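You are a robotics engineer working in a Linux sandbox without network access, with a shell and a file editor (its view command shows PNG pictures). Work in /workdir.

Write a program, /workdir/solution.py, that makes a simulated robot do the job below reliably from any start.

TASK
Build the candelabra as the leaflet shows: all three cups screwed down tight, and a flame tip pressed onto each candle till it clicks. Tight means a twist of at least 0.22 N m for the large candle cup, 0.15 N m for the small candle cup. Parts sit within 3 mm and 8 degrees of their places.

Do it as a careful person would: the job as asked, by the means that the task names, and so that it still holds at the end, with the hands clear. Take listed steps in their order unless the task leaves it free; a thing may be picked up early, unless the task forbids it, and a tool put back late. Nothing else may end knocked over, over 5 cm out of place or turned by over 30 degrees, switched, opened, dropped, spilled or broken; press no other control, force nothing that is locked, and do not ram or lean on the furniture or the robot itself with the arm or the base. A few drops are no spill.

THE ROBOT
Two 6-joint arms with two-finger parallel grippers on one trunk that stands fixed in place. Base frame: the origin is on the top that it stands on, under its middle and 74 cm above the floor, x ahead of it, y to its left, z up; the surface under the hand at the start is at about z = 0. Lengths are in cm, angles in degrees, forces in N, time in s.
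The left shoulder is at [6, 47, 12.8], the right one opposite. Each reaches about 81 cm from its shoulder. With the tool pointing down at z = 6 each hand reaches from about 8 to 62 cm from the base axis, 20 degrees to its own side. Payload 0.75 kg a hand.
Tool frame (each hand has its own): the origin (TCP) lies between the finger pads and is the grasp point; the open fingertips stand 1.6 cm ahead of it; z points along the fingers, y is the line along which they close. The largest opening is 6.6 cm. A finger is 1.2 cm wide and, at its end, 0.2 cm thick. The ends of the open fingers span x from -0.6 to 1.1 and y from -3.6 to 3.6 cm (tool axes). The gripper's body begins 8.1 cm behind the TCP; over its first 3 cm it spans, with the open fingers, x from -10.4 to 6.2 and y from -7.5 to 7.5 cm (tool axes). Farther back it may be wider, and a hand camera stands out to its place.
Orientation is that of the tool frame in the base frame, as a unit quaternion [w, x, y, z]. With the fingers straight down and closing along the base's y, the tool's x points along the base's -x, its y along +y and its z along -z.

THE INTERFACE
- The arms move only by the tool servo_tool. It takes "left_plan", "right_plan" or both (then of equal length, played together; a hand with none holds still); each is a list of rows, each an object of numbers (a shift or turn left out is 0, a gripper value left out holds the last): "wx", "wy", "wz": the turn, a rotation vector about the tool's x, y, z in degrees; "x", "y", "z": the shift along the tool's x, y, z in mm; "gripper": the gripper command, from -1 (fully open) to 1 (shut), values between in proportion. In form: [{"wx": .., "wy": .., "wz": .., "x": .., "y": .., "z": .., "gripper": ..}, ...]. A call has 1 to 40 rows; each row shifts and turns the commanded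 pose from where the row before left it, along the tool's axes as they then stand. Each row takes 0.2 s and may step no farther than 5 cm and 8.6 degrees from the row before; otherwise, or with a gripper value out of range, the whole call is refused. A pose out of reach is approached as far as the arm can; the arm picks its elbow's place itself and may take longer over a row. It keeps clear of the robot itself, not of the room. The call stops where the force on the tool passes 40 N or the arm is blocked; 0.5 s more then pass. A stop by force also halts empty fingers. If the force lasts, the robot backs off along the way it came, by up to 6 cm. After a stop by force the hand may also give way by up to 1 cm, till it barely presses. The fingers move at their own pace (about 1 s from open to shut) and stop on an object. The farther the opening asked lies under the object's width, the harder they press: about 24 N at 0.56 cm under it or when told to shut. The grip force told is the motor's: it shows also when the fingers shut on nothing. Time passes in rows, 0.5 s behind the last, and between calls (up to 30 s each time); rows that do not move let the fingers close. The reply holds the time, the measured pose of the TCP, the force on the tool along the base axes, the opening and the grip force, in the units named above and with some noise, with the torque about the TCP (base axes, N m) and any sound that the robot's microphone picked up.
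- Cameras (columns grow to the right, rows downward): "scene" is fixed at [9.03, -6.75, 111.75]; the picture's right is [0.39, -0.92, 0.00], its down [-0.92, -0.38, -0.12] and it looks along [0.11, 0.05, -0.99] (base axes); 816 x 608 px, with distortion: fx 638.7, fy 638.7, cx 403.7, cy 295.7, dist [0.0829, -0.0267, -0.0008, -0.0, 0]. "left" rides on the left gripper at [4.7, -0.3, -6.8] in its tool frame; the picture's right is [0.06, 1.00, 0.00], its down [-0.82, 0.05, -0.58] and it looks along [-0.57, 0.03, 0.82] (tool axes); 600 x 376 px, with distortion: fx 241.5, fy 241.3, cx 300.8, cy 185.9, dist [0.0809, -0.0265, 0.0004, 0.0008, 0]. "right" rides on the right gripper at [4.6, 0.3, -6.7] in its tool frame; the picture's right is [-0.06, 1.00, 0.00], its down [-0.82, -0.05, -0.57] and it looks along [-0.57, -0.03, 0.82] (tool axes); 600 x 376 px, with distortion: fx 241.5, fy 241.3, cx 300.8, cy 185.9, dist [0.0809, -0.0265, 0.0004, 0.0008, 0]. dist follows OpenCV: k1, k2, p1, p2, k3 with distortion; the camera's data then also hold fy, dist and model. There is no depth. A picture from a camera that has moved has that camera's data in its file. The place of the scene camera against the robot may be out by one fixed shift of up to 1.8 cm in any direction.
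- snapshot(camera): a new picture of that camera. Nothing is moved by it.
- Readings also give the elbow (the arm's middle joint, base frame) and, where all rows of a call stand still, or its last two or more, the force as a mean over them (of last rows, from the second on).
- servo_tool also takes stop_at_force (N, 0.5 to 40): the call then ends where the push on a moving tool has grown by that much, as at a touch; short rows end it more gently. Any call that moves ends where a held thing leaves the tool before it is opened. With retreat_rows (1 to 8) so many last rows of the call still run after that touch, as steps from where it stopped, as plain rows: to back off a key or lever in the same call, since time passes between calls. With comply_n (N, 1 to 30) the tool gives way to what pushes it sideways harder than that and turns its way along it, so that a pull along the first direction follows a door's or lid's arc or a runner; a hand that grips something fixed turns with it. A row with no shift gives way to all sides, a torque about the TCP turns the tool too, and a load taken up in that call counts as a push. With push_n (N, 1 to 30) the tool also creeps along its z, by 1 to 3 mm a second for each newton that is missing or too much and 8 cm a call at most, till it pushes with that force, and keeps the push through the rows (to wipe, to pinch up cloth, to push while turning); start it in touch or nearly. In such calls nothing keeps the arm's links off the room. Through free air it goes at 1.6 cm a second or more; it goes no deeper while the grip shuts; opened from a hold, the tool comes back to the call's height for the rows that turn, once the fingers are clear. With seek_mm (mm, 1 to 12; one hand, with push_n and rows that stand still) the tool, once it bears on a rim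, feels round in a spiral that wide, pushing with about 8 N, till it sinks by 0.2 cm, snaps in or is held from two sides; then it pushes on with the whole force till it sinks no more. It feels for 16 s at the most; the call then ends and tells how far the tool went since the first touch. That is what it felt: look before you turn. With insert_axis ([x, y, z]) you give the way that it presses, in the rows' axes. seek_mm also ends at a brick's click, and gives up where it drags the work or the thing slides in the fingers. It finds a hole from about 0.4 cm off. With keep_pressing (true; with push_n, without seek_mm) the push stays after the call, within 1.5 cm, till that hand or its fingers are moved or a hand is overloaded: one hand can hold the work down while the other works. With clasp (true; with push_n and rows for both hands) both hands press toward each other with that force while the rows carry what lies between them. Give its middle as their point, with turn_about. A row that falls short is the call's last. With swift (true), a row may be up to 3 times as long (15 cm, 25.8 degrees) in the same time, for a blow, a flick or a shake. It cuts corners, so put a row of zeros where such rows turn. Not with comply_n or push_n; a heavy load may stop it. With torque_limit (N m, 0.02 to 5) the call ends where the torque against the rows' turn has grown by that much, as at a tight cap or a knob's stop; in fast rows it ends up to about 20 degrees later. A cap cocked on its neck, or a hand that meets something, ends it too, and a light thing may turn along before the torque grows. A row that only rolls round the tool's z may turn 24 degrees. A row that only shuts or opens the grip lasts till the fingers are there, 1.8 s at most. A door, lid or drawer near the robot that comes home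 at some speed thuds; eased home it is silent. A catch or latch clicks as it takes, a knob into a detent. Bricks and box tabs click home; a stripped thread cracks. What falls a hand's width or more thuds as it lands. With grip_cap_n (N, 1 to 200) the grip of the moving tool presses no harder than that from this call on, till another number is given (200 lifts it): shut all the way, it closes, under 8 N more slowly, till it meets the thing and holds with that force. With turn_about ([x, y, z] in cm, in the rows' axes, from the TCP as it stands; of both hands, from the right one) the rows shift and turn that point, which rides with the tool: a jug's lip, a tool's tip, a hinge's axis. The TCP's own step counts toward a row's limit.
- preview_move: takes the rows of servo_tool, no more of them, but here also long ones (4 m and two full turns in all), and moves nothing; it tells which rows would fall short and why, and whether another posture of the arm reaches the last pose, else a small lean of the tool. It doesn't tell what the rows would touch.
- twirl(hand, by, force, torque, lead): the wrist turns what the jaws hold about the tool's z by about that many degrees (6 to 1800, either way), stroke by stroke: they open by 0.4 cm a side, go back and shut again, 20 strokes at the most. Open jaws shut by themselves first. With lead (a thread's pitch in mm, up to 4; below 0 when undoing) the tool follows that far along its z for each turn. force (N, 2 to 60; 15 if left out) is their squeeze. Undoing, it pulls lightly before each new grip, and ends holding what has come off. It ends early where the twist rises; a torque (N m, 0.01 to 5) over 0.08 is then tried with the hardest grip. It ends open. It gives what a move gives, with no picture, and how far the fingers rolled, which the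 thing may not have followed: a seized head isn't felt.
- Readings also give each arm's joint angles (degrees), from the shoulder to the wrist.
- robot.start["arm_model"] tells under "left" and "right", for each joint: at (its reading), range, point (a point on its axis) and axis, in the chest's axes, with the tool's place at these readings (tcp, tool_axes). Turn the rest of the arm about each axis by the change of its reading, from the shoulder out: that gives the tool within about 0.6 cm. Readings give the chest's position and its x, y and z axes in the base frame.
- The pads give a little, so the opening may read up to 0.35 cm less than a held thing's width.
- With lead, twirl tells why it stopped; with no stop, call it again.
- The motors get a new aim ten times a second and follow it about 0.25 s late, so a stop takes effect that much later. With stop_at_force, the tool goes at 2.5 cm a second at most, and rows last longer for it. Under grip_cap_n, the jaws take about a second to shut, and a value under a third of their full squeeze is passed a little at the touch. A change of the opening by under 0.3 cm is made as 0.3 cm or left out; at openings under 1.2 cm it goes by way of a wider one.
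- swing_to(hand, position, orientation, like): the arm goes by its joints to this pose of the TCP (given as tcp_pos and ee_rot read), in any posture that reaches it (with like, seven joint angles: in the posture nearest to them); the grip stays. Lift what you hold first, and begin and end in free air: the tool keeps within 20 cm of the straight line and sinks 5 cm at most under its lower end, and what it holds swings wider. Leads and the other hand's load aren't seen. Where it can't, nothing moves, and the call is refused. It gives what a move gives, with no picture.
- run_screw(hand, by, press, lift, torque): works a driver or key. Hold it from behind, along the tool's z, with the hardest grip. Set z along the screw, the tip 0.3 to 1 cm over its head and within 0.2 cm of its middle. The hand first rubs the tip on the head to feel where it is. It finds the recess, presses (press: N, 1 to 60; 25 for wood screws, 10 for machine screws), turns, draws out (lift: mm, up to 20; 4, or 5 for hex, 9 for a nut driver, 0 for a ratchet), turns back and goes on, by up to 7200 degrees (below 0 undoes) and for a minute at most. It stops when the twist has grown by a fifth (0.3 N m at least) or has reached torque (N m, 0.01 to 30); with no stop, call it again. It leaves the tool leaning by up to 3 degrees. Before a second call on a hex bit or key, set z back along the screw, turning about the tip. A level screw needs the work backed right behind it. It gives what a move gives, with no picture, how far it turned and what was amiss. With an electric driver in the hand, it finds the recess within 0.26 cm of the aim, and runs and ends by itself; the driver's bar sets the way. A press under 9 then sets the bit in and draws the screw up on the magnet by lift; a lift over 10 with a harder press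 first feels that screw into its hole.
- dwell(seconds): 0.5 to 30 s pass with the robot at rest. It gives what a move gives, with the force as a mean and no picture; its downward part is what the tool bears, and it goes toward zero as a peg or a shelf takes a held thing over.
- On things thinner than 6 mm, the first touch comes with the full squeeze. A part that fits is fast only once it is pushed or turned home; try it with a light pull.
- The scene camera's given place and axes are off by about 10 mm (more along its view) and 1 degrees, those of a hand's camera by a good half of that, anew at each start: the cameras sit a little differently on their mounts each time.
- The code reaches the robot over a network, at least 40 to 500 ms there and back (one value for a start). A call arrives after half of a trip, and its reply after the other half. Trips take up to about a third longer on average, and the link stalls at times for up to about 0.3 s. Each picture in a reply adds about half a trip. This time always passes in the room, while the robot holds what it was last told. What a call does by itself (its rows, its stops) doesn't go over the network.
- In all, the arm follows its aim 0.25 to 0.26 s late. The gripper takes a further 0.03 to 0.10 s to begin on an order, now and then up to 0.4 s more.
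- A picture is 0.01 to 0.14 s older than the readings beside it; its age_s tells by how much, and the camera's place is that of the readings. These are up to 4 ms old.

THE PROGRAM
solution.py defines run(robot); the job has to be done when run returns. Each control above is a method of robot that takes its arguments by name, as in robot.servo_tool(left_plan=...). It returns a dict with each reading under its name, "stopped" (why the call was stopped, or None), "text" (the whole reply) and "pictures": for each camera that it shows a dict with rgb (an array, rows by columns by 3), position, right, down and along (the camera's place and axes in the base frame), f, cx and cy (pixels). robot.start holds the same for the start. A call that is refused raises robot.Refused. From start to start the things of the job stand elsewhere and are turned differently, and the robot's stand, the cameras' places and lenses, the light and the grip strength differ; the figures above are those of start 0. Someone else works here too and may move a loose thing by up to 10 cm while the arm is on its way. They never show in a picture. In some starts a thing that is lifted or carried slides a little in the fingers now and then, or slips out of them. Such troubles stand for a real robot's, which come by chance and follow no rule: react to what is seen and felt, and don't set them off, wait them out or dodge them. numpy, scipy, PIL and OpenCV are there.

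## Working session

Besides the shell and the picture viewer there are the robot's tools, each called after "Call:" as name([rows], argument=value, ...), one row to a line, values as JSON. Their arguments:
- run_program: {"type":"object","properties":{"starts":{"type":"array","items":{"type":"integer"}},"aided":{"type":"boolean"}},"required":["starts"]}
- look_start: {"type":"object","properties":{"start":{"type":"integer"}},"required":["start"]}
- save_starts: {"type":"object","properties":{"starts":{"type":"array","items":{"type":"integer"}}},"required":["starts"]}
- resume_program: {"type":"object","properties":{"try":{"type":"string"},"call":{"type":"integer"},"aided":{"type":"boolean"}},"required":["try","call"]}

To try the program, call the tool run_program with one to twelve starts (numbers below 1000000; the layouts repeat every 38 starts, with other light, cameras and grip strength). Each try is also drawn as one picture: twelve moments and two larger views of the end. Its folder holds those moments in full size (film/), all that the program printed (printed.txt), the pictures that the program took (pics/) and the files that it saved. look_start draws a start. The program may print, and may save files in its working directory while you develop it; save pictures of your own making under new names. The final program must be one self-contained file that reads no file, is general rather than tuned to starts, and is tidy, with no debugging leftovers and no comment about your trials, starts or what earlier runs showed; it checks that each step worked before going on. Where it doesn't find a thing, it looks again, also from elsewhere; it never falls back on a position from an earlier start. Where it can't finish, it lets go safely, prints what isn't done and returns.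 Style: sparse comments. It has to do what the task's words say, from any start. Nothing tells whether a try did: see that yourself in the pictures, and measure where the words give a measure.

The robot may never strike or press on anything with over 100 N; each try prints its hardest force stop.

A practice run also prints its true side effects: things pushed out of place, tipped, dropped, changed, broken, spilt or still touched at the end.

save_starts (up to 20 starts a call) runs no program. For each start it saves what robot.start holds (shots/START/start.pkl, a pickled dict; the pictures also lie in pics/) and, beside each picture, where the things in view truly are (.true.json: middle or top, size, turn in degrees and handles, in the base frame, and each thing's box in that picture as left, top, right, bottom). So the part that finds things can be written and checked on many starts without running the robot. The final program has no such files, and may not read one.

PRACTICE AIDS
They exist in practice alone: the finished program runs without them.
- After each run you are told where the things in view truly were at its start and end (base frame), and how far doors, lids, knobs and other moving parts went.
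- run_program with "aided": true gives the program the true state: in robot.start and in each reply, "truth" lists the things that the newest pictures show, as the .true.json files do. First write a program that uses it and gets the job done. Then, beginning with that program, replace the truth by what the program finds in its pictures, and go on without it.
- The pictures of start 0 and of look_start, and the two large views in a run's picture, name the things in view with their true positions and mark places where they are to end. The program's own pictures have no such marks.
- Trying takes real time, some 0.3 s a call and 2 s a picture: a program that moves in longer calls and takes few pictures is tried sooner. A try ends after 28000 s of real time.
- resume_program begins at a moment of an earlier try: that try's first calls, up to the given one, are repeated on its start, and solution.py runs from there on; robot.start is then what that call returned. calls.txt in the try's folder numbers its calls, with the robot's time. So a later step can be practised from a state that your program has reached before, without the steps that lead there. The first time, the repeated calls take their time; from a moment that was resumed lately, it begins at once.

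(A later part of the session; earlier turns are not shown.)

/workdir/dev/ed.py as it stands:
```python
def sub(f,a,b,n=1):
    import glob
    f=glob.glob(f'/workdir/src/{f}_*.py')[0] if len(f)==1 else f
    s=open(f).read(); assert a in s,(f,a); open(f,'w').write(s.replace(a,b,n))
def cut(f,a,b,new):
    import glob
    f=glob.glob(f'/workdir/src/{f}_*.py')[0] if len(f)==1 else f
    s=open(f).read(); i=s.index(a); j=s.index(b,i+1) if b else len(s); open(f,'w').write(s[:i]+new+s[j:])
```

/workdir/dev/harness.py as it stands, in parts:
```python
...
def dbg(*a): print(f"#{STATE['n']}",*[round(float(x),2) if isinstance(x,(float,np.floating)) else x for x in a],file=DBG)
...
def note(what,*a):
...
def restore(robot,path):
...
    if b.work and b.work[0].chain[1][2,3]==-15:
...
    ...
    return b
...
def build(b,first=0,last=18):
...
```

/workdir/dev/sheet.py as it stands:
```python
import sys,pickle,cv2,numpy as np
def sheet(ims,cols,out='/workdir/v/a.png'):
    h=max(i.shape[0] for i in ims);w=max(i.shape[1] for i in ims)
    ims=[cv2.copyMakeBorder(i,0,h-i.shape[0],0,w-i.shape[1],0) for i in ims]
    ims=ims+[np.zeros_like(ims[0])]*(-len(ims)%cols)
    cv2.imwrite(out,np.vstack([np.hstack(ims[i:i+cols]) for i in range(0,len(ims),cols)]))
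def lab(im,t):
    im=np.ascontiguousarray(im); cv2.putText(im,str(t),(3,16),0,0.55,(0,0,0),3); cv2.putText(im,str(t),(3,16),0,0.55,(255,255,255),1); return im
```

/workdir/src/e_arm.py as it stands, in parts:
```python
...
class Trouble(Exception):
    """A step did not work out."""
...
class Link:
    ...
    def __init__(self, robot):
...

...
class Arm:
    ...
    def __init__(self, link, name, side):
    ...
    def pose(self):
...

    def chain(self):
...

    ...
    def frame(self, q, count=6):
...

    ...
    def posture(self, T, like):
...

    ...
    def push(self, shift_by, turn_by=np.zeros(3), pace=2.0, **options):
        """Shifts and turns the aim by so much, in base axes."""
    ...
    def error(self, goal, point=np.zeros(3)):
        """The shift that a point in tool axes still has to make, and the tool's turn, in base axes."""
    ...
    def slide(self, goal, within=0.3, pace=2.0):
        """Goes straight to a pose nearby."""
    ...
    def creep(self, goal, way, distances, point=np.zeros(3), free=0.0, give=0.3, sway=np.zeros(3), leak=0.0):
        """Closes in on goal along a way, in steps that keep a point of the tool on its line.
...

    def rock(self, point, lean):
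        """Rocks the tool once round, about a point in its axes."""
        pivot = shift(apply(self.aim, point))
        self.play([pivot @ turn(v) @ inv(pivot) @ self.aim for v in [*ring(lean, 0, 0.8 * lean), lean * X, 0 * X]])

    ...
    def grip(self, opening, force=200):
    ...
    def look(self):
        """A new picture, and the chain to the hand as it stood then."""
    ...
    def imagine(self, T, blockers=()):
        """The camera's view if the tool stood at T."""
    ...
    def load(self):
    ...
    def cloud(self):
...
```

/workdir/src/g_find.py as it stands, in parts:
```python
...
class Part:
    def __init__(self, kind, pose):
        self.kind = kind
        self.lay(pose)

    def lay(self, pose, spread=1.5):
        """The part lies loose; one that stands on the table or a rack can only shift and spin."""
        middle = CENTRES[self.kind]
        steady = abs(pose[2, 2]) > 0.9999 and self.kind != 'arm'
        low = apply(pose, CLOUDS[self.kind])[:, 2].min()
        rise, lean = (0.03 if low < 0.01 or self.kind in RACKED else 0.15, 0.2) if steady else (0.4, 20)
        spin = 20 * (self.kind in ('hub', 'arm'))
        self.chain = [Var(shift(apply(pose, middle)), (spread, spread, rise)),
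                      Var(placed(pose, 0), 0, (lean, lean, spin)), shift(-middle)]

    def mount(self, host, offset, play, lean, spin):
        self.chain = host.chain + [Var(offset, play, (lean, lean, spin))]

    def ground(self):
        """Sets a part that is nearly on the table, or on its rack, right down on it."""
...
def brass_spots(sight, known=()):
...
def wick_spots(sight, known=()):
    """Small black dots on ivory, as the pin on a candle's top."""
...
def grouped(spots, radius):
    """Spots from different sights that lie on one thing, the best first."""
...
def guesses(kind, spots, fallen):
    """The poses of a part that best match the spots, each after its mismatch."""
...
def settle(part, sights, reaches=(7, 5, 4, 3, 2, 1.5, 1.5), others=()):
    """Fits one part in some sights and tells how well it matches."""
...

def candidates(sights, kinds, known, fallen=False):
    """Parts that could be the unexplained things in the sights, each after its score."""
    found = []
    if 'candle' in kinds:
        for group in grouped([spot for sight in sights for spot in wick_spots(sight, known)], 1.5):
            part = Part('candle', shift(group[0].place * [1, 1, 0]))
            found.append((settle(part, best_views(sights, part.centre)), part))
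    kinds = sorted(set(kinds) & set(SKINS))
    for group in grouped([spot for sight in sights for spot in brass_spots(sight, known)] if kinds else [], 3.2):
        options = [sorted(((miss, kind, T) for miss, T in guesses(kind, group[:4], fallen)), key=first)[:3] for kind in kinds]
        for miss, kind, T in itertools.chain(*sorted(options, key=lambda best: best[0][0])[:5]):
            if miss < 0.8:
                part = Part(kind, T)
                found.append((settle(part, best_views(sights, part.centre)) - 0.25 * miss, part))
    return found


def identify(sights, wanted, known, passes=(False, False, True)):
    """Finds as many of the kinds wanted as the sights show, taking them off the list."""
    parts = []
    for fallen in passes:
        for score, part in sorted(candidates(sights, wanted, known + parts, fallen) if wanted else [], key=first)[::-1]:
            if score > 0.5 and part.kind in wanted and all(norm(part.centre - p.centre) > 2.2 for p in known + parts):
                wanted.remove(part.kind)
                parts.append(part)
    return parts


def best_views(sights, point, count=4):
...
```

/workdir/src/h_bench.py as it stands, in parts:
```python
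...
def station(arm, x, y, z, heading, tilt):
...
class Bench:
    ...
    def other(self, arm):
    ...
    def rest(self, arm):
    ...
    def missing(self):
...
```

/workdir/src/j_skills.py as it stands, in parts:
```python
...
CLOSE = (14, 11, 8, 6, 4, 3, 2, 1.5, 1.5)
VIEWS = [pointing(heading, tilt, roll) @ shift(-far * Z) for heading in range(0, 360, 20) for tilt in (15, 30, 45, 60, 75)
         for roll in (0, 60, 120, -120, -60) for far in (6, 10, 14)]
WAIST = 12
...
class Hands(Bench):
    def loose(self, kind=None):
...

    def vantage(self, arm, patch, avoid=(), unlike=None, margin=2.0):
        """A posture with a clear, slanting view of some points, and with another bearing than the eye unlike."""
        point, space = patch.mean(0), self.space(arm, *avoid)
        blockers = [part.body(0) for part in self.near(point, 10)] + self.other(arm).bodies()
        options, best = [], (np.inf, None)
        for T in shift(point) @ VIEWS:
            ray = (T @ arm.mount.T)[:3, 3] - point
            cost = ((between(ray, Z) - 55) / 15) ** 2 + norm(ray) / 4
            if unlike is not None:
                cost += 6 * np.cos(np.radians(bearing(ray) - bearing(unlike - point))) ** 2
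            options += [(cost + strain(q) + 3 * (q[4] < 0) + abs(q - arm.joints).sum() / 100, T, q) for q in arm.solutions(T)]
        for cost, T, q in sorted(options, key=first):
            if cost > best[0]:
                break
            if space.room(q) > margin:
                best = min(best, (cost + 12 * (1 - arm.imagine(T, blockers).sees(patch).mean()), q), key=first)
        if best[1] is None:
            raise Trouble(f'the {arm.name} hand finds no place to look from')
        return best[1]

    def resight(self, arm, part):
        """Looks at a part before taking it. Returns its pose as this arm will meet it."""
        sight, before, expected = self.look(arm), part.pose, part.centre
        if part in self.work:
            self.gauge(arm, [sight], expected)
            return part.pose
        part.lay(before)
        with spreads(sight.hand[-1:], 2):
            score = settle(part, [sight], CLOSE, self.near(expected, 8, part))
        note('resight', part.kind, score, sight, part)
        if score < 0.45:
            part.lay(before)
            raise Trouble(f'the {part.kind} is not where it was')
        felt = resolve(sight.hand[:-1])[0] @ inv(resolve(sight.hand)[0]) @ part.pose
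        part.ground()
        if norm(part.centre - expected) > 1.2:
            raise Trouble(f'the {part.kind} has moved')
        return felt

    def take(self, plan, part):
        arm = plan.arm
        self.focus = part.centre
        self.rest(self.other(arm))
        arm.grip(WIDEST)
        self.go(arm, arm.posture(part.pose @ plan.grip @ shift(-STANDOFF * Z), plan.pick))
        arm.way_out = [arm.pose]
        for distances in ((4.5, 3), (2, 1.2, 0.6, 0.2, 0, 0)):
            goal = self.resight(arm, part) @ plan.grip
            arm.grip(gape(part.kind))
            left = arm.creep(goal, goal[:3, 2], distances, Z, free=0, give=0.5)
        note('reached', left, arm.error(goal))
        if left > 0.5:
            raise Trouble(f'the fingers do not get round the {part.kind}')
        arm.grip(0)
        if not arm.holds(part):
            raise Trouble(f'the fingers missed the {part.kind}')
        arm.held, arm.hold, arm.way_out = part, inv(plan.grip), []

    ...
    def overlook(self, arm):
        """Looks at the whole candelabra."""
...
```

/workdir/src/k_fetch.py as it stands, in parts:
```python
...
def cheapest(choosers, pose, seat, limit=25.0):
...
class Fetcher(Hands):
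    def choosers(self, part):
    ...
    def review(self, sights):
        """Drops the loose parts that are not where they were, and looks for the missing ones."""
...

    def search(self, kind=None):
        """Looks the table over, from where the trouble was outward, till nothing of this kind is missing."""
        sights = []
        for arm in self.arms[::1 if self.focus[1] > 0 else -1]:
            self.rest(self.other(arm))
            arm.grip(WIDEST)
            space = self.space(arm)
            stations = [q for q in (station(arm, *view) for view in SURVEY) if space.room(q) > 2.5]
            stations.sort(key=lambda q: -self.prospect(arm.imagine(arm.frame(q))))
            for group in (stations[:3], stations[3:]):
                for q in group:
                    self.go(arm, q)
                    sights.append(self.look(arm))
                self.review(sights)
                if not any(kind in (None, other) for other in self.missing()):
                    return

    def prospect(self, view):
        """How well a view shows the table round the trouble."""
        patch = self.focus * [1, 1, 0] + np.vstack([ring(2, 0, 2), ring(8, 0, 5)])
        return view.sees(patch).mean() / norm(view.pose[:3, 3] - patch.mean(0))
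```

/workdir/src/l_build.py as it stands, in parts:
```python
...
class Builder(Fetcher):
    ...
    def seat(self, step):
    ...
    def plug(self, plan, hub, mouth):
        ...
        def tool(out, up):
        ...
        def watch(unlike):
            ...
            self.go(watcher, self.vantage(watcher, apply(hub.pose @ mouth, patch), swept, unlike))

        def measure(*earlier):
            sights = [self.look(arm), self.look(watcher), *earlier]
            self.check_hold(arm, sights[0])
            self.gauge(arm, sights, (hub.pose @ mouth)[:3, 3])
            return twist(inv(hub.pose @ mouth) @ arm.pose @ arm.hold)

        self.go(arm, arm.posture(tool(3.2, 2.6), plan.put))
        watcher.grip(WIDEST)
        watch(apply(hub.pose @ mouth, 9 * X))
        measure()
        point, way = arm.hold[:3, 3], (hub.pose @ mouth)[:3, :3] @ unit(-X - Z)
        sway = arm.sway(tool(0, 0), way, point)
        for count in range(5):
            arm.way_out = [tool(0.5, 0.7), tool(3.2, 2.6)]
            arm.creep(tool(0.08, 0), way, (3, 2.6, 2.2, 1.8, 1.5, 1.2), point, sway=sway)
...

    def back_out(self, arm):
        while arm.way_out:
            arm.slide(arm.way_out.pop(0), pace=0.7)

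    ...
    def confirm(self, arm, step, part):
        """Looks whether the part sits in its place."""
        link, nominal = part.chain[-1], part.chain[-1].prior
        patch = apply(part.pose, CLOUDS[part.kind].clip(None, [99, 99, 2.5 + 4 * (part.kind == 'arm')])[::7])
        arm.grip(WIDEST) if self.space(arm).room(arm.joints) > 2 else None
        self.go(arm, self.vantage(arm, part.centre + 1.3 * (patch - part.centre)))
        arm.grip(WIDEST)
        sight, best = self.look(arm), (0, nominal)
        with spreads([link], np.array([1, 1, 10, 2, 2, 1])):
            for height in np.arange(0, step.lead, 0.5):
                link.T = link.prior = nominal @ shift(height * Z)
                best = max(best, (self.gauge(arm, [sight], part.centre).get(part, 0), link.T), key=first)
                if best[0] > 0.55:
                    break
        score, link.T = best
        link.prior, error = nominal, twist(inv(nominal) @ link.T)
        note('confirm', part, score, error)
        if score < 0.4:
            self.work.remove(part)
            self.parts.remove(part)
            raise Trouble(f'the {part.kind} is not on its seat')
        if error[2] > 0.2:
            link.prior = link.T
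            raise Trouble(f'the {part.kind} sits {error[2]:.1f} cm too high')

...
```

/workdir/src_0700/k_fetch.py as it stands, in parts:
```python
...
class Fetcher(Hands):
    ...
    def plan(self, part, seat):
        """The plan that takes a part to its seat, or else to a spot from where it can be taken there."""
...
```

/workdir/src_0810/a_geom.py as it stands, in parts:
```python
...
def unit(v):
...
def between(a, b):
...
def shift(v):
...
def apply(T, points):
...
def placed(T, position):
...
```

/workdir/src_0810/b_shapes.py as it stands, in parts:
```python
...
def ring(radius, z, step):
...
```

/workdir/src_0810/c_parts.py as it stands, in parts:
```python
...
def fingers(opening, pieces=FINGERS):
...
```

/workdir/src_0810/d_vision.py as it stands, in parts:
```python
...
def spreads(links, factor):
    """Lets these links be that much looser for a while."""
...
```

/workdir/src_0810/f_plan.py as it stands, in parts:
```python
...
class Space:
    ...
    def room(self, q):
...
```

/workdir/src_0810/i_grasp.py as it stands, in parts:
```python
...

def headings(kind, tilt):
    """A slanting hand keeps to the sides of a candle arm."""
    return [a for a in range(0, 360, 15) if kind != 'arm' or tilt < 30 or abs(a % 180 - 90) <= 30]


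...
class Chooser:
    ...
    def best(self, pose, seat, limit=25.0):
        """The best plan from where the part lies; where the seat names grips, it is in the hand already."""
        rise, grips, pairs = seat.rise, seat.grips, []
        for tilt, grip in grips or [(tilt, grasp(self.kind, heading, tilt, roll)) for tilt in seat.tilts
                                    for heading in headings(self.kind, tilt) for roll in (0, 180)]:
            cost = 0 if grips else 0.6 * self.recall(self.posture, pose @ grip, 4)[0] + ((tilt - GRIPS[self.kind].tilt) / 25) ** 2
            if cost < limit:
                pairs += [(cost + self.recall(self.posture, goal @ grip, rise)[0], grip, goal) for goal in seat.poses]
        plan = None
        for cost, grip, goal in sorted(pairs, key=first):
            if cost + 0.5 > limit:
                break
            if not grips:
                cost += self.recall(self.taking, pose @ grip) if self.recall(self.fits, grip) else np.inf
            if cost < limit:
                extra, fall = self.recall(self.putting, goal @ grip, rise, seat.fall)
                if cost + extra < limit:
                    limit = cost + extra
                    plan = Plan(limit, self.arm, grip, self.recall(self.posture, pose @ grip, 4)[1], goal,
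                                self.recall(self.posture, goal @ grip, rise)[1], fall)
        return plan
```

```bash
cd /workdir; python - <<'E'
import sys; sys.path.insert(0,'dev')
from ed import *
cut('g',"    def __init__(self, kind, pose):","    def mount",'''    def __init__(self, kind, pose):
        self.kind = kind
        self.lay(pose, abs(pose[2, 2]) > 0.9999 and kind != 'arm')

    def lay(self, pose, steady=True):
        """The part lies loose. If it is known how it rests, it can only shift and spin."""
        middle = CENTRES[self.kind]
        low = apply(pose, CLOUDS[self.kind])[:, 2].min()
        upright = abs(pose[2, 2]) > 0.9999 and self.kind != 'arm'
        rise, lean = (0.03 if low < 0.01 or self.kind in RACKED else 0.15, 0.2) if upright else (0.06, 1) if steady else (0.4, 20)
        spin = 20 * (self.kind == 'hub' or not upright)
        self.chain = [Var(shift(apply(pose, middle)), (1.5, 1.5, rise), (lean, lean, spin)), placed(pose, 0), shift(-middle)]

''')
sub('g',"""        self.lay(pose, abs(pose[2, 2]) > 0.9999 and kind != 'arm')""","""        self.lay(pose, False)""")
cut('g',"def candidates(","def identify",'''def candidates(sights, kinds, known, fallen=False):
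    """Parts that could be the unexplained things in the sights, each after its score."""
    guessed, found = [], []
    if 'candle' in kinds:
        for group in grouped([spot for sight in sights for spot in wick_spots(sight, known)], 1.5):
            guessed.append((0, 'candle', shift(group[0].place * [1, 1, 0])))
    kinds = sorted(set(kinds) & set(SKINS))
    for group in grouped([spot for sight in sights for spot in brass_spots(sight, known)] if kinds else [], 3.2):
        options = [sorted(((miss, kind, T) for miss, T in guesses(kind, group[:4], fallen)), key=first)[:3] for kind in kinds]
        guessed += itertools.chain(*sorted(options, key=lambda best: best[0][0])[:5])
    slack = [(sight.hand[-1], sight.hand[-1].T) for sight in sights]
    for miss, kind, T in guessed:
        if miss < 0.8:
            part = Part(kind, T)
            score = settle(part, best_views(sights, part.centre)) - 0.25 * miss
            found += [(score, part)] * bool(-0.6 < part.cloud()[:, 2].min() < RACK + 0.8)
            for var, before in slack:
                var.T = before
    return found


''')
sub('i','''    """A slanting hand keeps to the sides of a candle arm."""
    return [a for a in range(0, 360, 15) if kind != 'arm' or tilt < 30 or abs(a % 180 - 90) <= 30]''','''    """A candle arm is taken from its side, or it would swing down in the fingers."""
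    return [a for a in range(0, 360, 15) if kind != 'arm' or abs(a % 180 - 90) <= 30]''')
sub('i',"def headings(kind, tilt):","def headings(kind):")
sub('i',"headings(self.kind, tilt)","headings(self.kind)")
sub('j',"""    def resight(self, arm, part):""","""    def resight(self, arm, part, steady=True):""")
sub('j',"""        part.lay(before)
        with spreads(sight""","""        part.lay(before, steady)
        with spreads(sight""")
sub('j',"""            part.lay(before)
            raise Trouble(f'the {part.kind} is not where it was')""","""            self.parts.remove(part)
            raise Trouble(f'the {part.kind} is not where it was')""")
sub('k',"        self.resight(arm, part)\n","        self.resight(arm, part, False)\n")
sub('e',"    def rock(self",'''    def feel(self, goal, point):
        """Shoves a point of the tool, which bears on a rim, about goal until it sinks in."""
        start = self.error(goal, point)[0][2]
        for _ in range(8):
            gap, angle = self.error(goal, point)
            note('creep', self, goal, point, -Z, 9)
            if gap[2] > start + 0.2:
                return
            swing = np.cross(np.radians(0.2 * angle), self.pose[:3, :3] @ point)
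            self.push(0.15 * unit(gap * [1, 1, 0]) - swing, 0.2 * angle, 0.05)

    def rock(self''')
cut('l',"        self.go(arm, arm.posture(tool(3.2, 2.6), plan.put))","    def back_out",'''        self.go(arm, arm.posture(tool(3.5, 1.1), plan.put))
        watcher.grip(WIDEST)
        watch(apply(hub.pose @ mouth, 9 * X))
        measure()
        arm.way_out = [tool(0.3, 0.9), tool(3.5, 1.1)]
        arm.slide(tool(1.5, 1.1), pace=0.7)
        for count in range(4):
            arm.slide(tool(0.1, 1.1), 0.15, 0.5)
            earlier = [self.look(watcher)] if count else []
            if earlier:
                watch(earlier[0].pose[:3, 3])
            note('peg', measure(*earlier))
            point = arm.hold[:3, 3]
            arm.creep(tool(0, 0), -Z, (0.7, 0.6, 0.5, 0.4, 0.3, 0.15, 0, -0.2, -0.4, -0.6), point, 0.1, 0.3)
            for _ in range(3):
                peg = measure()
                note('peg', peg)
                note('entered', arm, -peg[2])
                if peg[2] < -0.3 and norm(peg[:2]) < 0.25 and norm(peg[3:5]) < 4:
                    return
                if norm(peg[:2]) > 0.4 or norm(peg[3:]) > 6:
                    break
                point = arm.hold[:3, 3]
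                arm.feel(tool(0, 0), point)
                arm.creep(tool(0, 0), -Z, arm.error(tool(0, 0), point)[0] @ -Z - np.array([0.15, 0.3, 0.5]), point, 9, 0.1)
            arm.creep(shift(0.9 * Z) @ arm.pose, Z, (0.7, 0.5, 0.25, 0, 0), point)
        raise Trouble('the peg does not go into its socket')

''')
cut('k',"    def search(","    def prospect",'''    def search(self, kind=None):
        """Looks the table over, from where the trouble was outward, till nothing of this kind is missing."""
        sights = []
        for arm in self.arms[::1 if self.focus[1] > 0 else -1]:
            self.rest(self.other(arm))
            arm.grip(WIDEST)
            space = self.space(arm)
            stations = [q for q in (station(arm, *view) for view in SURVEY) if space.room(q) > 2.5]
            stations.sort(key=lambda q: -self.prospect(arm.imagine(arm.frame(q))))
            for group in (stations[:3], self.lookouts(arm), stations[3:]):
                for q in group:
                    self.go(arm, q)
                    sights.append(self.look(arm))
                self.review(sights)
                if not any(kind in (None, other) for other in self.missing()):
                    return

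    def lookouts(self, arm):
        """Postures that show the table round the foot, where the stations' view is blocked."""
        for point in self.work[0].pose[:3, 3] + ring(9, 1, 10) if self.work else []:
            with contextlib.suppress(Trouble):
                yield self.vantage(arm, point + ring(3.5, 0, 3), margin=6, slant=30)

''')
sub('j',"unlike=None, margin=2.0):","unlike=None, margin=2.0, slant=55):")
sub('j',"(between(ray, Z) - 55)","(between(ray, Z) - slant)")
sub('j',"for tilt in (15, 30, 45, 60, 75)","for tilt in (0, 15, 30, 45, 60, 75)")
sub('j',"for far in (6, 10, 14)]","for far in (6, 10, 15, 21)]")
E
cat > solution.py <<'E'
import sys; sys.path.insert(0,'/workdir/dev')
from harness import *
def run(robot):
    try:
        STATE.update(keep=False,over=True,creep=('arm','flame'),dump=('pan','work','cup','candle','flame')); b=restore(robot,'035_start14/ck_6.pkl')
        b.overlook(b.arms[0])
        for p in b.loose(): p.ground()
        build(b,7,18)
    except Exception: dbg(traceback.format_exc()); print('failed')
E
cat > /tmp/z.py <<'E'
import sys,os; sys.path.insert(0,'/workdir/dev'); os.chdir('/tmp')
from harness import *
class R: start={}
b=restore(R,'039_start14/ck_7.pkl'); b.link.readings=pickle.load(open('/workdir/runs/039_start14/ck_7.pkl','rb'))[0].link.readings
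for p in b.loose(): p.ground()
t=time.time(); p=b.loose('arm')[0]; plan=cheapest(b.choosers(p),p.pose,b.seat(STEPS[7])); note('plan',p,plan,1); print(time.time()-t)
for arm in b.arms:
    t=time.time(); Q=list(b.lookouts(arm)); print([arm.frame(q)[:3,3].round() for q in Q],time.time()-t)
E
python /tmp/z.py; cat /tmp/debug.txt
```

```text
Traceback (most recent call last):
  File "/tmp/z.py", line 6, in <module>
    t=time.time(); p=b.loose('arm')[0]; plan=cheapest(b.choosers(p),p.pose,b.seat(STEPS[7])); note('plan',p,plan,1); print(time.time()-t)
                                                                                              ~~~~^^^^^^^^^^^^^^^^^
  File "/workdir/dev/harness.py", line 45, in note
    part,p,direct=a; dbg('PLAN',part.kind,part.centre,p.arm.name,direct,'cost',p.cost,'tilt',between(-p.grip[:3,2],Z),'fall',p.fall,p.pose[:3,3],p.pick.round() if p.pick is not None else None,p.put.round())
                                                      ^^^^^
AttributeError: 'NoneType' object has no attribute 'arm'
```

```bash
cd /workdir; ls; wc -l src/*.py; cat solution.py; cat dev/harness.py; cat dev/core.py
```

```text
dev
pics
runs
shots
solution.py
src
src_0700
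src_0810
start0
v
   94 src/a_geom.py
  126 src/b_shapes.py
   66 src/c_parts.py
  215 src/d_vision.py
  303 src/e_arm.py
  106 src/f_plan.py
  267 src/g_find.py
  150 src/h_bench.py
  113 src/i_grasp.py
  170 src/j_skills.py
  153 src/k_fetch.py
  333 src/l_build.py
 2096 total
import sys; sys.path.insert(0,'/workdir/dev')
from harness import *
def run(robot):
    try:
        STATE.update(keep=False,over=True,creep=('arm','flame'),dump=('pan','work','cup','candle','flame')); b=restore(robot,'035_start14/ck_6.pkl')
        b.overlook(b.arms[0])
        for p in b.loose(): p.ground()
        build(b,7,18)
    except Exception: dbg(traceback.format_exc()); print('failed')
import sys; sys.path.insert(0,'/workdir/dev')
from core import *
import core,traceback,io
LOG=[]; STATE=dict(truth=None,n=0,k=0,keep=True); DBG=open('debug.txt','w',buffering=1)
def dbg(*a): print(f"#{STATE['n']}",*[round(float(x),2) if isinstance(x,(float,np.floating)) else x for x in a],file=DBG)
_call=Link.call
def call(self,name,**k):
    r=_call(self,name,**k); STATE['n']+=1
    if r.get('truth'): STATE['truth']=r['truth']
    if r['stopped']: dbg('STOP',name,r['stopped'])
    for key in r:
        if 'sound' in key or 'heard' in key: dbg('SOUND',key,r[key])
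    STATE['last']=r
    if name=='snapshot' and STATE['keep']: LOG.append(dict(n=STATE['n'],cam=k['camera'],pic=r['pictures'][k['camera']],state={a:b for a,b in self.readings.items() if a not in('pictures','text','truth')},truth=r.get('truth')))
    return r
Link.call=call
def save(robot): pickle.dump(dict(start=robot.start,log=LOG),open('log.pkl','wb'))
def pic(name,ims):
    sheet(ims,min(3,len(ims)),f"n{STATE['n']:04d}_{name.replace(' ','_')}.jpg")
def truth(kind,near=None):
    T=[t for t in STATE['truth'] or [] if KIND.get(t['name'])==kind]
    if near is not None: T.sort(key=lambda t:norm(t['centre']-near))
    return [(t['centre'],t['yaw'],t.get('tilt')) for t in T]
def dump(tag,views):
    if any(k in tag for k in STATE.get('dump',())):
        with open(f"v{STATE['n']:04d}_{tag.replace(' ','_')}.pkl",'wb') as f: Packer(f).dump(views)
def note(what,*a):
    if what=='resight':
        kind,score,sight,part=a; dump('see_'+kind,[sight.showing([part.body()])]); dbg(what,kind,score,part.centre,'tilt',between(part.pose[:3,2],Z),truth(kind,part.centre)[:1]); pic('see_'+kind,[overlay(sight,[part.body()],k=1,box=(0,0,600,376))])
    elif what=='hold':
        arm,score,view,d,swing=a; H=STATE.setdefault('holds',[]); H.append((score,d,overlay(view,k=1.5,box=(0,0,600,376)),view))
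        if swing>1:
            best=max(H,key=first); dbg(what,arm.held.kind,np.array([h[0] for h in H]),'open',arm.opening,best[1]); pic('hold_'+arm.held.kind,[best[2]]); dump('hold_'+arm.held.kind,[best[3]]); H.clear()
    elif what=='gauge':
        arm,fit,views,host,point,links,work=a
        dbg(what,' '.join(f'{p.kind[:1]}{p.kind[6:7]}{fit.score(b)*100:.0f}' for p,b in work.items()),'foot',twist(inv(host.chain[0].prior)@host.chain[0].T),*(['held',[round(float(fit.score(v.bodies[-1])),2) for v in views],twist(inv(links[0].prior)@links[0].T),'doubt',10*fit.doubt(host.chain,views[0].hand+links,point)] if links else []))
        dump('gauge_'+(arm.held.kind if links else 'work'),views); pic('gauge_'+(arm.held.kind if links else 'work'),[overlay(v,k=1.5,box=(0,0,600,376)) for v in views])
    elif what=='travel':
        if abs(a[0].joints-a[1]).max()>4: dbg('TRAVEL',len(a)>2,a[0].joints,a[1])
    elif what=='creep':
        arm,goal,point,way,d=a
        if STATE.get('creep') is True or (arm.held and arm.held.kind in STATE.get('creep',()) and arm.way_out and way[2]<-.6):
            gap,ang=arm.error(goal,point); l=gap@way; dbg('  c',d,l,(10*(gap-l*way))[:2].round(1),ang.round(1),arm.link.readings[arm.name+'_force'][2])
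    elif what=='plan':
        part,p,direct=a; dbg('PLAN',part.kind,part.centre,p.arm.name,direct,'cost',p.cost,'tilt',between(-p.grip[:3,2],Z),'fall',p.fall,p.pose[:3,3],p.pick.round() if p.pick is not None else None,p.put.round())
    elif what=='entered':
        arm,d=a; dbg(what,d,truth(arm.held.kind,arm.pose[:3,3])[:1],truth('foot'))
    elif what=='confirm':
        part,score,e=a; dbg('CONFIRM',part.kind,score,e,part.centre,truth(part.kind,part.centre)[:1],truth('foot'))
    elif what=='braced':
        arm,c,T,q=a; dbg(what,arm.name,c,q.round(),'tilt',between(T[:3,2],-Z),'err',*arm.error(T,1.6*Z),arm.link.readings[arm.name+'_force'],truth('foot'))
    elif what=='reply': brief(a[0])
    elif what=='checkpoint':
        if STATE.get('over'): checkpoint(a[0],f'{a[1]}{len(a[0].work)}')
    elif what=='trouble': dbg('TROUBLE',a[1],'|',' < '.join(f.name for f in traceback.extract_tb(a[1].__traceback__)[::-1]))
    elif what=='found':
        dbg('FOUND',a[0],'missing',a[1]); pic('found',[overlay(s,[p.body() for p in a[3]],k=1,box=(0,0,600,376)) for s in a[2][-6:]])
    else: dbg(what,*a)
core.note=note
def checkpoint(b,name):
    b.link.call('dwell',seconds=.5); link=b.link; r=link.robot; rd=link.readings; link.robot=None; link.readings={k:v for k,v in rd.items() if k!='pictures'}
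    pickle.dump((b,STATE['n']),open(f'ck_{name}.pkl','wb')); link.robot=r; link.readings=rd; dbg('CHECKPOINT',name,'cpu',time.process_time(),'t',rd['time'])
def restore(robot,path):
    b,STATE['n']=pickle.load(open('/workdir/runs/'+path,'rb')); b.link.robot=robot; b.link.readings=robot.start; STATE['truth']=robot.start.get('truth'); b.__class__=Builder
    if b.work and b.work[0].chain[1][2,3]==-15:
        v=b.work[0].chain[0]; v.T=v.prior=v.T@shift(-3*Z); v.spread=np.array([.4,.4,.15,.5,.5,2]); b.work[0].chain[1][2,3]=-12; b.site=shift(-12*Z)@level(v.T)
        if len(b.work)>3: h=b.work[3].chain[-1]; h.spread[5]=0; h.prior=placed(aligned(h.T,Z),h.prior[:3,3])
    return b
_route=Space.route
def route(self,goal,*a,**k):
    t=time.process_time()
    try: return _route(self,goal,*a,**k)
    except Trouble:
        link=self.arm.link; r=link.robot; link.robot=None; pickle.dump((self,goal),open(f"route_{STATE['n']}.pkl",'wb')); link.robot=r; raise
    finally:
        if time.process_time()-t>3: dbg('slow route',time.process_time()-t)
Space.route=route
def brief(r,*more):
    dbg('REPLY',r['stopped'],{k:v for k,v in r.items() if not k.startswith(('left_','right_','chest')) and 'joints allow' not in k and k not in('text','truth','pictures','stopped')},*[(k,r[k]) for k in more])

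def build(b,first=0,last=18):
    for n in range(first,last+1):
        b.attempt(b.fit,n) if n else b.attempt(b.prepare)
        checkpoint(b,str(n))
import glob,os,sys
os.environ.setdefault('OPENBLAS_NUM_THREADS','1')
for _f in sorted(glob.glob('/workdir/src/[a-z]_*.py')):
    exec(compile(open(_f).read(),_f,'exec'),globals())
import pickle,time
from sheet import sheet,lab
np.set_printoptions(precision=2,suppress=True,linewidth=220)
def campose(pic):
    u,_,vt=np.linalg.svd(np.column_stack([pic['right'],pic['down'],pic['along']])); T=shift(pic['position']); T[:3,:3]=u@vt; return T
def readpose(st,h):
    q=st[h+'_ee_rot']; T=shift(st[h+'_tcp_pos']); T[:3,:3]=Rotation.from_quat([q[1],q[2],q[3],q[0]]).as_matrix(); return T
COL=[(255,0,0),(0,255,0),(255,0,255),(255,255,0),(0,0,255),(255,255,255)]*9
def overlay(s,bodies=None,k=3,box=None,pad=15,gamma=1,size=None):
    bodies=[b for b in s.bodies if b.margin is None] if bodies is None else bodies
    U=[s.project(apply(b.pose,s.outline(b,None if b in s.bodies else s.bodies)[:,:3])) for b in bodies]; A=np.vstack(U+[np.zeros((0,2))]); w,h=s.size
    if box is None and not len(A): box=(0,0,w,h)
    x0,y0,x1,y1=box or (int(max(0,A[:,0].min()-pad)),int(max(0,A[:,1].min()-pad)),int(min(w,A[:,0].max()+pad)),int(min(h,A[:,1].max()+pad)))
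    if size: k=size/max(x1-x0,y1-y0)
    im=cv2.resize((255*(s.rgb[y0:y1,x0:x1,::-1]/255.)**gamma).astype(np.uint8),None,fx=k,fy=k,interpolation=cv2.INTER_CUBIC)
    for u,c in zip(U,COL):
        for x,y in ((u-[x0,y0]+.5)*k-.5): cv2.circle(im,(int(round(x)),int(round(y))),1 if k>2.2 else 0,c,-1)
    return im
KIND={'candelabra foot':'foot','vase column':'vase','column bead':'bead','arm hub':'hub','upper column':'upper column','large drip pan':'large pan','small drip pan':'small pan','battery candle':'candle','large candle cup':'large cup','small candle cup':'small cup','flame tip':'flame','candle arm':'arm'}

class Packer(pickle.Pickler):
    def persistent_id(self,o):
        if isinstance(o,Arm): return ('arm',o.name,None if o.table is None else tuple(o.table))
        if isinstance(o,list):
            for k,v in SHAPES.items():
                if v is o: return ('shape',k)
        if isinstance(o,np.ndarray) and o.ndim==3 and o.shape[0]>300:
            return ('img',cv2.imencode('.png',o)[1].tobytes()) if o.dtype==np.uint8 else ('none',)
class Unpacker(pickle.Unpickler):
    def persistent_load(self,p):
        if p[0]=='arm': return type('A',(),dict(name=p[1],table=np.array(p[2])))
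        if p[0]=='shape': return SHAPES[p[1]]
        if p[0]=='img': return cv2.imdecode(np.frombuffer(p[1],np.uint8),1)
def views(pattern):
    out=[]
    for f in sorted(glob.glob('/workdir/runs/'+pattern)):
        V=Unpacker(open(f,'rb')).load()
        for v in V: v.smooth=cv2.GaussianBlur(v.rgb.astype(np.float32),(0,0),.6); v.file=f
        out.append(V)
    return out
```

```bash
cd /workdir; cat src/a_geom.py src/b_shapes.py src/c_parts.py
```

```text
"""Builds the candelabra. Lengths are in cm, angles in degrees, poses are 4x4 matrices."""
import collections
import contextlib
import copy
import itertools

import cv2
import numpy as np
from numpy.linalg import norm
from scipy import ndimage, optimize
from scipy.spatial import ConvexHull, cKDTree
from scipy.spatial.transform import Rotation

X, Y, Z = np.eye(3)


def first(row):
    return row[0]


def unit(v):
    return v / np.maximum(norm(v, axis=-1, keepdims=True), 1e-12)


def wrap(angle):
    return (angle + 180) % 360 - 180


def bearing(v):
    return np.degrees(np.arctan2(v[1], v[0]))


def between(a, b):
    return np.degrees(np.arccos(np.clip(unit(a) @ unit(b), -1, 1)))


def shift(v):
    T = np.eye(4)
    T[:3, 3] = v
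    return T


def turn(v):
    T = np.eye(4)
    T[:3, :3] = cv2.Rodrigues(np.radians(v, dtype=float))[0]
    return T


def motion(v):
    return shift(v[:3]) @ turn(v[3:])


def twist(T):
    return np.r_[T[:3, 3], Rotation.from_matrix(T[:3, :3]).as_rotvec(degrees=True)]


def inv(T):
    out = np.eye(4)
    out[:3, :3] = T[:3, :3].T
    out[:3, 3] = -T[:3, 3] @ T[:3, :3]
    return out


def apply(T, points):
    return points @ T[:3, :3].T + T[:3, 3]


def placed(T, position):
    out = T.copy()
    out[:3, 3] = position
    return out


def aligned(T, axis):
    """T turned about its origin by the least angle that lays its z along axis."""
    return placed(turn(unit(np.cross(T[:3, 2], axis)) * between(T[:3, 2], axis)) @ T, T[:3, 3])


def blend(A, B, t):
    return A @ motion(twist(inv(A) @ B) * t)


def pointing(heading, tilt=0, roll=0):
    """Tool orientation: fingers down, then tilted toward the heading, then rolled."""
    return turn(Z * heading) @ turn(Y * (180 - tilt)) @ turn(Z * roll)


def corners(*spans):
    return np.array(list(itertools.product(*spans)), float)


def along(a, b, step):
    n = max(1, int(np.ceil(norm(b - a) / step)))
    return a + (b - a) * ((np.arange(n) + 0.5) / n)[:, None]
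# ---------------------------------------------------------------- shapes
# edges() gives rows of: point, tangent, outward direction, 1 if on the silhouette.
# A tone weighs log red, green and blue so that the material stands out from the table.

BRASS, IVORY, DARK, STEEL = (0, 120, -120), (-200, 0, 200), (-20, -20, -20), (0, 0, 0)


class Lathe:
    """A body turned about z from an anticlockwise (radius, height) profile."""

    def __init__(self, profile, tone=BRASS):
        self.profile, self.tone = np.array(profile, float), tone
        self.next = np.roll(self.profile, -1, 0)
        self.tangent = unit(self.next - self.profile)
        self.normal = self.tangent[:, ::-1] * [1, -1]
        (_, self.low), (self.radius, self.high) = self.profile.min(0), self.profile.max(0)
        section = np.zeros((int((self.high - self.low) * 100) + 21, int(self.radius * 100) + 11), np.uint8)
        cv2.fillPoly(section, [np.round((self.profile - [0, self.low - 0.1]) * 1600).astype(np.int32)], 1, shift=4)
        self.section = cv2.erode(section, np.ones((5, 5), np.uint8)) > 0
        rings = np.vstack([self.profile] + [along(a, b, 0.7) for a, b in zip(self.profile, self.next)])
        self.cloud = thinned(np.vstack([ring(r, z, 0.3) for r, z in rings]), 0.45)

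    def edges(self, eye, step):
        far, side = np.hypot(eye[0], eye[1]) + 1e-9, np.arctan2(eye[1], eye[0])
        rows = []
        for a, b, t, n, m in zip(self.profile, self.next, self.tangent, self.normal, np.roll(self.normal, 1, 0)):
            if a[0] > 0:
                c, s, _ = ring(1, 0, min(step / a[0], 0.5)).T
                gap = eye[0] * c + eye[1] * s - a[0]
                before, after = (k[0] * gap + k[1] * (eye[2] - a[1]) > 0 for k in (m, n))
                rim = (before != after) & (m[0] * n[1] > m[1] * n[0])
                keep = rim | (before & after & (m @ n < 0.6))
                out, one = unit(m + n), np.ones_like(c)
                rows.append(np.column_stack([a[0] * c, a[0] * s, a[1] * one, -s, c, 0 * one,
                                             out[0] * c, out[0] * s, out[1] * one, rim])[keep])
            graze = (n[0] * a[0] - n[1] * (eye[2] - a[1])) / (n[0] * far) if n[0] > 0.01 else 1
            if abs(graze) < 1:
                r, z = along(a, b, step).T
                for angle in (side + np.arccos(graze), side - np.arccos(graze)):
                    c, s = np.cos(angle), np.sin(angle)
                    rest = [t[0] * c, t[0] * s, t[1], n[0] * c, n[0] * s, n[1], 1]
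                    rows.append(np.column_stack([r * c, r * s, z, np.tile(rest, (len(r), 1))]))
        return np.vstack(rows)

    def hides(self, points, eye):
        d = unit(eye - points)
        a = (d[:, :2] ** 2).sum(1) + 1e-9
        b = (d[:, :2] * points[:, :2]).sum(1)
        root = np.sqrt(np.maximum(b * b - a * ((points[:, :2] ** 2).sum(1) - self.radius ** 2), 0))
        slab = np.sort((np.array([self.low, self.high]) - points[:, 2:]) / (d[:, 2:] + 1e-9), 1)
        first = np.maximum(np.maximum((-b - root) / a, slab[:, 0]), 0.04)
        last = np.minimum(np.minimum((root - b) / a, slab[:, 1]), norm(eye - points, axis=1))
        hit = last > first
        t = np.linspace(first[hit], last[hit], 32).T
        P = points[hit, None] + d[hit, None] * t[..., None]
        hit[hit] = self.section[((P[..., 2] - self.low) * 100 + 10.5).astype(int),
                                (np.hypot(P[..., 0], P[..., 1]) * 100 + 0.5).astype(int)].any(1)
        return hit


class Hull:
    """A convex body round some points."""

    def __init__(self, points, tone=BRASS):
        self.points, self.tone = np.array(points, float), tone
        hull, self.box = ConvexHull(self.points), (self.points.min(0), self.points.max(0))
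        self.planes = np.unique(hull.equations.round(6), axis=0)
        self.creases = []
        for i, j in ((i, j) for i, row in enumerate(hull.neighbors) for j in row if j > i):
            m, n = hull.equations[[i, j], :3]
            if m @ n < 0.99999:
                self.creases.append((*self.points[np.intersect1d(hull.simplices[i], hull.simplices[j])], m, n))
        self.cloud = np.vstack([self.points] + [along(a, b, 1.0) for a, b, _, _ in self.creases])

    def edges(self, eye, step):
        rows = [np.zeros((0, 10))]
        for a, b, m, n in self.creases:
            front = int(m @ (eye - a) > 0) + int(n @ (eye - a) > 0)
            if front == 1 or (front == 2 and m @ n < 0.8):
                P = along(a, b, step)
                rows.append(np.column_stack([P, np.tile([*unit(b - a), *unit(m + n), front == 1], (len(P), 1))]))
        return np.vstack(rows)

    def distance(self, points):
        """A lower bound, below zero inside."""
        faces = (points @ self.planes[:, :3].T + self.planes[:, 3]).max(-1)
        return np.where(faces > 0, np.maximum(faces, norm(points - points.clip(*self.box), axis=-1)), faces)

    def hides(self, points, eye, margin=-0.01):
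        start = points @ self.planes[:, :3].T + self.planes[:, 3] - margin
        rate = (eye - points) @ self.planes[:, :3].T + 1e-12
        t = -start / rate
        return np.where(rate < 0, t, 0).max(1).clip(0) < np.where(rate > 0, t, 1).min(1).clip(None, 1)


class Tube:
    """A round bar bent along a line of points."""

    def __init__(self, line, radius, tone=BRASS):
        self.line, self.radius, self.tone = np.array(line, float), radius, tone
        self.core = self.spine(0.15)[0]
        self.cloud = np.vstack([self.core[::3] + d * radius for d in (X, -X, Y, -Y, Z, -Z)])

    def spine(self, step):
        runs = [(along(a, b, step), unit(b - a)) for a, b in zip(self.line, self.line[1:])]
        return np.vstack([P for P, _ in runs]), np.vstack([np.tile(t, (len(P), 1)) for P, t in runs])

    def edges(self, eye, step):
        P, t = self.spine(step)
        n = unit(np.cross(t, eye - P))
        return np.vstack([np.column_stack([P + s * n * self.radius, t, s * n, np.ones(len(P))]) for s in (1, -1)])

    def hides(self, points, eye):
        d = unit(eye - points)
        t = d @ self.core.T - (d * points).sum(1, keepdims=True)
        miss = (self.core ** 2).sum(1) - 2 * points @ self.core.T + (points ** 2).sum(1, keepdims=True) - t * t
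        return ((t > 0) & (miss < (self.radius - 0.02) ** 2)).any(1)


def ring(radius, z, step):
    angle = np.linspace(0, 2 * np.pi, max(1, int(np.ceil(2 * np.pi * radius / step))), endpoint=False)
    return np.column_stack([radius * np.cos(angle), radius * np.sin(angle), np.full(len(angle), z)])


def thinned(points, cell):
    return points[np.unique(np.floor(points / cell + 0.5), axis=0, return_index=True)[1]]
# ---------------------------------------------------------------- the parts
# Each stands upright on its origin. A candle arm's origin is the end of its peg, and it reaches along x.

BORE, SOCKET, STUD = 0.43, 1.76, 6.36


def bored(*profile):
    return [(BORE, 0), *profile, (BORE, profile[-1][1])]


def turned(*lathes):
    return [(lathe, np.eye(4)) for lathe in lathes]


def pan(radius, bore):
    return turned(Lathe([(bore, 0), (1.05, 0), (radius, 0.45), (radius, 1.08), (radius - 0.17, 1.08),
                         (radius - 0.17, 0.55), (1.05, 0.38), (bore, 0.38)]))


def cup(radius, bore):
    return turned(Lathe([(bore, 0), (0.79, 0), (0.79, 0.68), (radius, 1.2), (radius, 3.05), (radius + 0.15, 3.32),
                         (radius + 0.15, 3.4), (1.13, 3.4), (1.13, 1.5), (0, 1.5), (0, 1), (bore, 1)]))


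SHAPES = {
    'foot': turned(Lathe([(0, 0), (6, 0), (6, 0.6), (5.5, 0.92), (4.75, 1.2), (4.75, 1.42), (1.7, 2.5), (1.7, 3), (0, 3)]),
                   Lathe([(0, 3), (0.39, 3), (0.39, 19.6), (0.3, 19.7), (0, 19.7)], STEEL)),
    'vase': turned(Lathe(bored((1.6, 0), (1.6, 0.4), (0.95, 0.8), (1.72, 1.8), (1.88, 2.5), (1.73, 3.1), (0.92, 4.25),
                               (1.3, 4.5), (1.3, 4.8)))),
    'bead': turned(Lathe(bored((0.9, 0), (1.45, 0.42), (1.6, 1), (1.45, 1.58), (0.9, 2)))),
    'hub': turned(Lathe(bored((2.5, 0), (2.7, 0.2), (2.7, 2.55), (2.5, 2.75))))
    + [(Hull(corners((-0.41, 0.41), (-0.41, 0.41), (2.74, 2.755)), DARK), shift(X * x)) for x in (SOCKET, -SOCKET)],
    'upper column': turned(Lathe(bored((1.1, 0), (1.1, 0.4), (0.75, 0.8), (1.04, 2), (1.05, 3.6), (0.76, 5),
                                       (1.1, 5.3), (1.1, 5.6)))),
    'large pan': pan(2.9, 0.44),
    'arm': turned(Hull(corners((-0.4, 0.4), (-0.4, 0.4), (0, 2.95))),
                  Tube([(0, 0, 2.95), (0.17, 0, 3.5), (0.53, 0, 3.8), (1.32, 0, 4.05), (3.42, 0, 2.99), (4.69, 0, 2.91),
                        (5.89, 0, 3.27), (STUD, 0, 3.9)], 0.38))
    + [(Lathe([(0, 3.79), (0.46, 3.79), (0.9, 4.2), (0.9, 5.18), (0, 5.18)]), shift(X * STUD)),
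       (Lathe([(0, 5.18), (0.29, 5.18), (0.29, 6.63), (0, 6.63)], STEEL), shift(X * STUD))],
    'small pan': pan(2.3, 0.34),
    'large cup': cup(1.65, 0.4),
    'small cup': cup(1.35, 0.3),
    'candle': turned(Lathe([(0, 0), (1, 0), (1, 6.15), (0, 6.15)], IVORY),
                     Lathe([(0, 6.15), (0.29, 6.15), (0.29, 6.72), (0, 6.72)], DARK)),
    'flame': turned(Lathe([(0, 0), (0.7, 0), (0.7, 1), (0.76, 1.42), (0.47, 2.25), (0.12, 3), (0, 3)])),
}


CLOUDS = {kind: np.vstack([apply(T, shape.cloud) for shape, T in shapes]) for kind, shapes in SHAPES.items()}

# The gripper in tool axes. A finger's y counts from the side of the opening.
FINGER_END = [(0.85, 0, 1.6), (-0.2, 0, 1.6)] + [(x, y, -2.5) for x in (1.68, -1.63) for y in (0.39, 1.75)]
FINGER_ROOT = FINGER_END[2:] + [(x, y, z) for x, z in ((2.9, -4), (2.9, -6.5), (-2.6, -5), (-2.4, -7))
                                for y in (0.45, 2.6)]
FINGERS = [[(Hull(np.array(points) * [1, side, 1], DARK), side) for side in (1, -1)]
           for points in (FINGER_END, FINGER_ROOT)]
BOXES = np.array([[(-2.4, 2.4), (-7.5, 7.5), (-9.4, -6.9)], [(-10.4, -2), (-2.4, 2.4), (-13.6, -8.3)],
                  [(2, 6.3), (-1.2, 1.2), (-9.5, -6)], [(-3.2, 3.2), (-3.5, 3.5), (-23, -9)]])
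HOUSING = turned(*(Hull(corners(*box), DARK) for box in BOXES))
FOREARM = np.array([[(-3.5, 3.5), (-4, 4), (-4, 32)]])
WIDEST = 6.6


def fingers(opening, pieces=FINGERS):
    return [(hull, shift(Y * side * opening / 2)) for piece in pieces for hull, side in piece]
```

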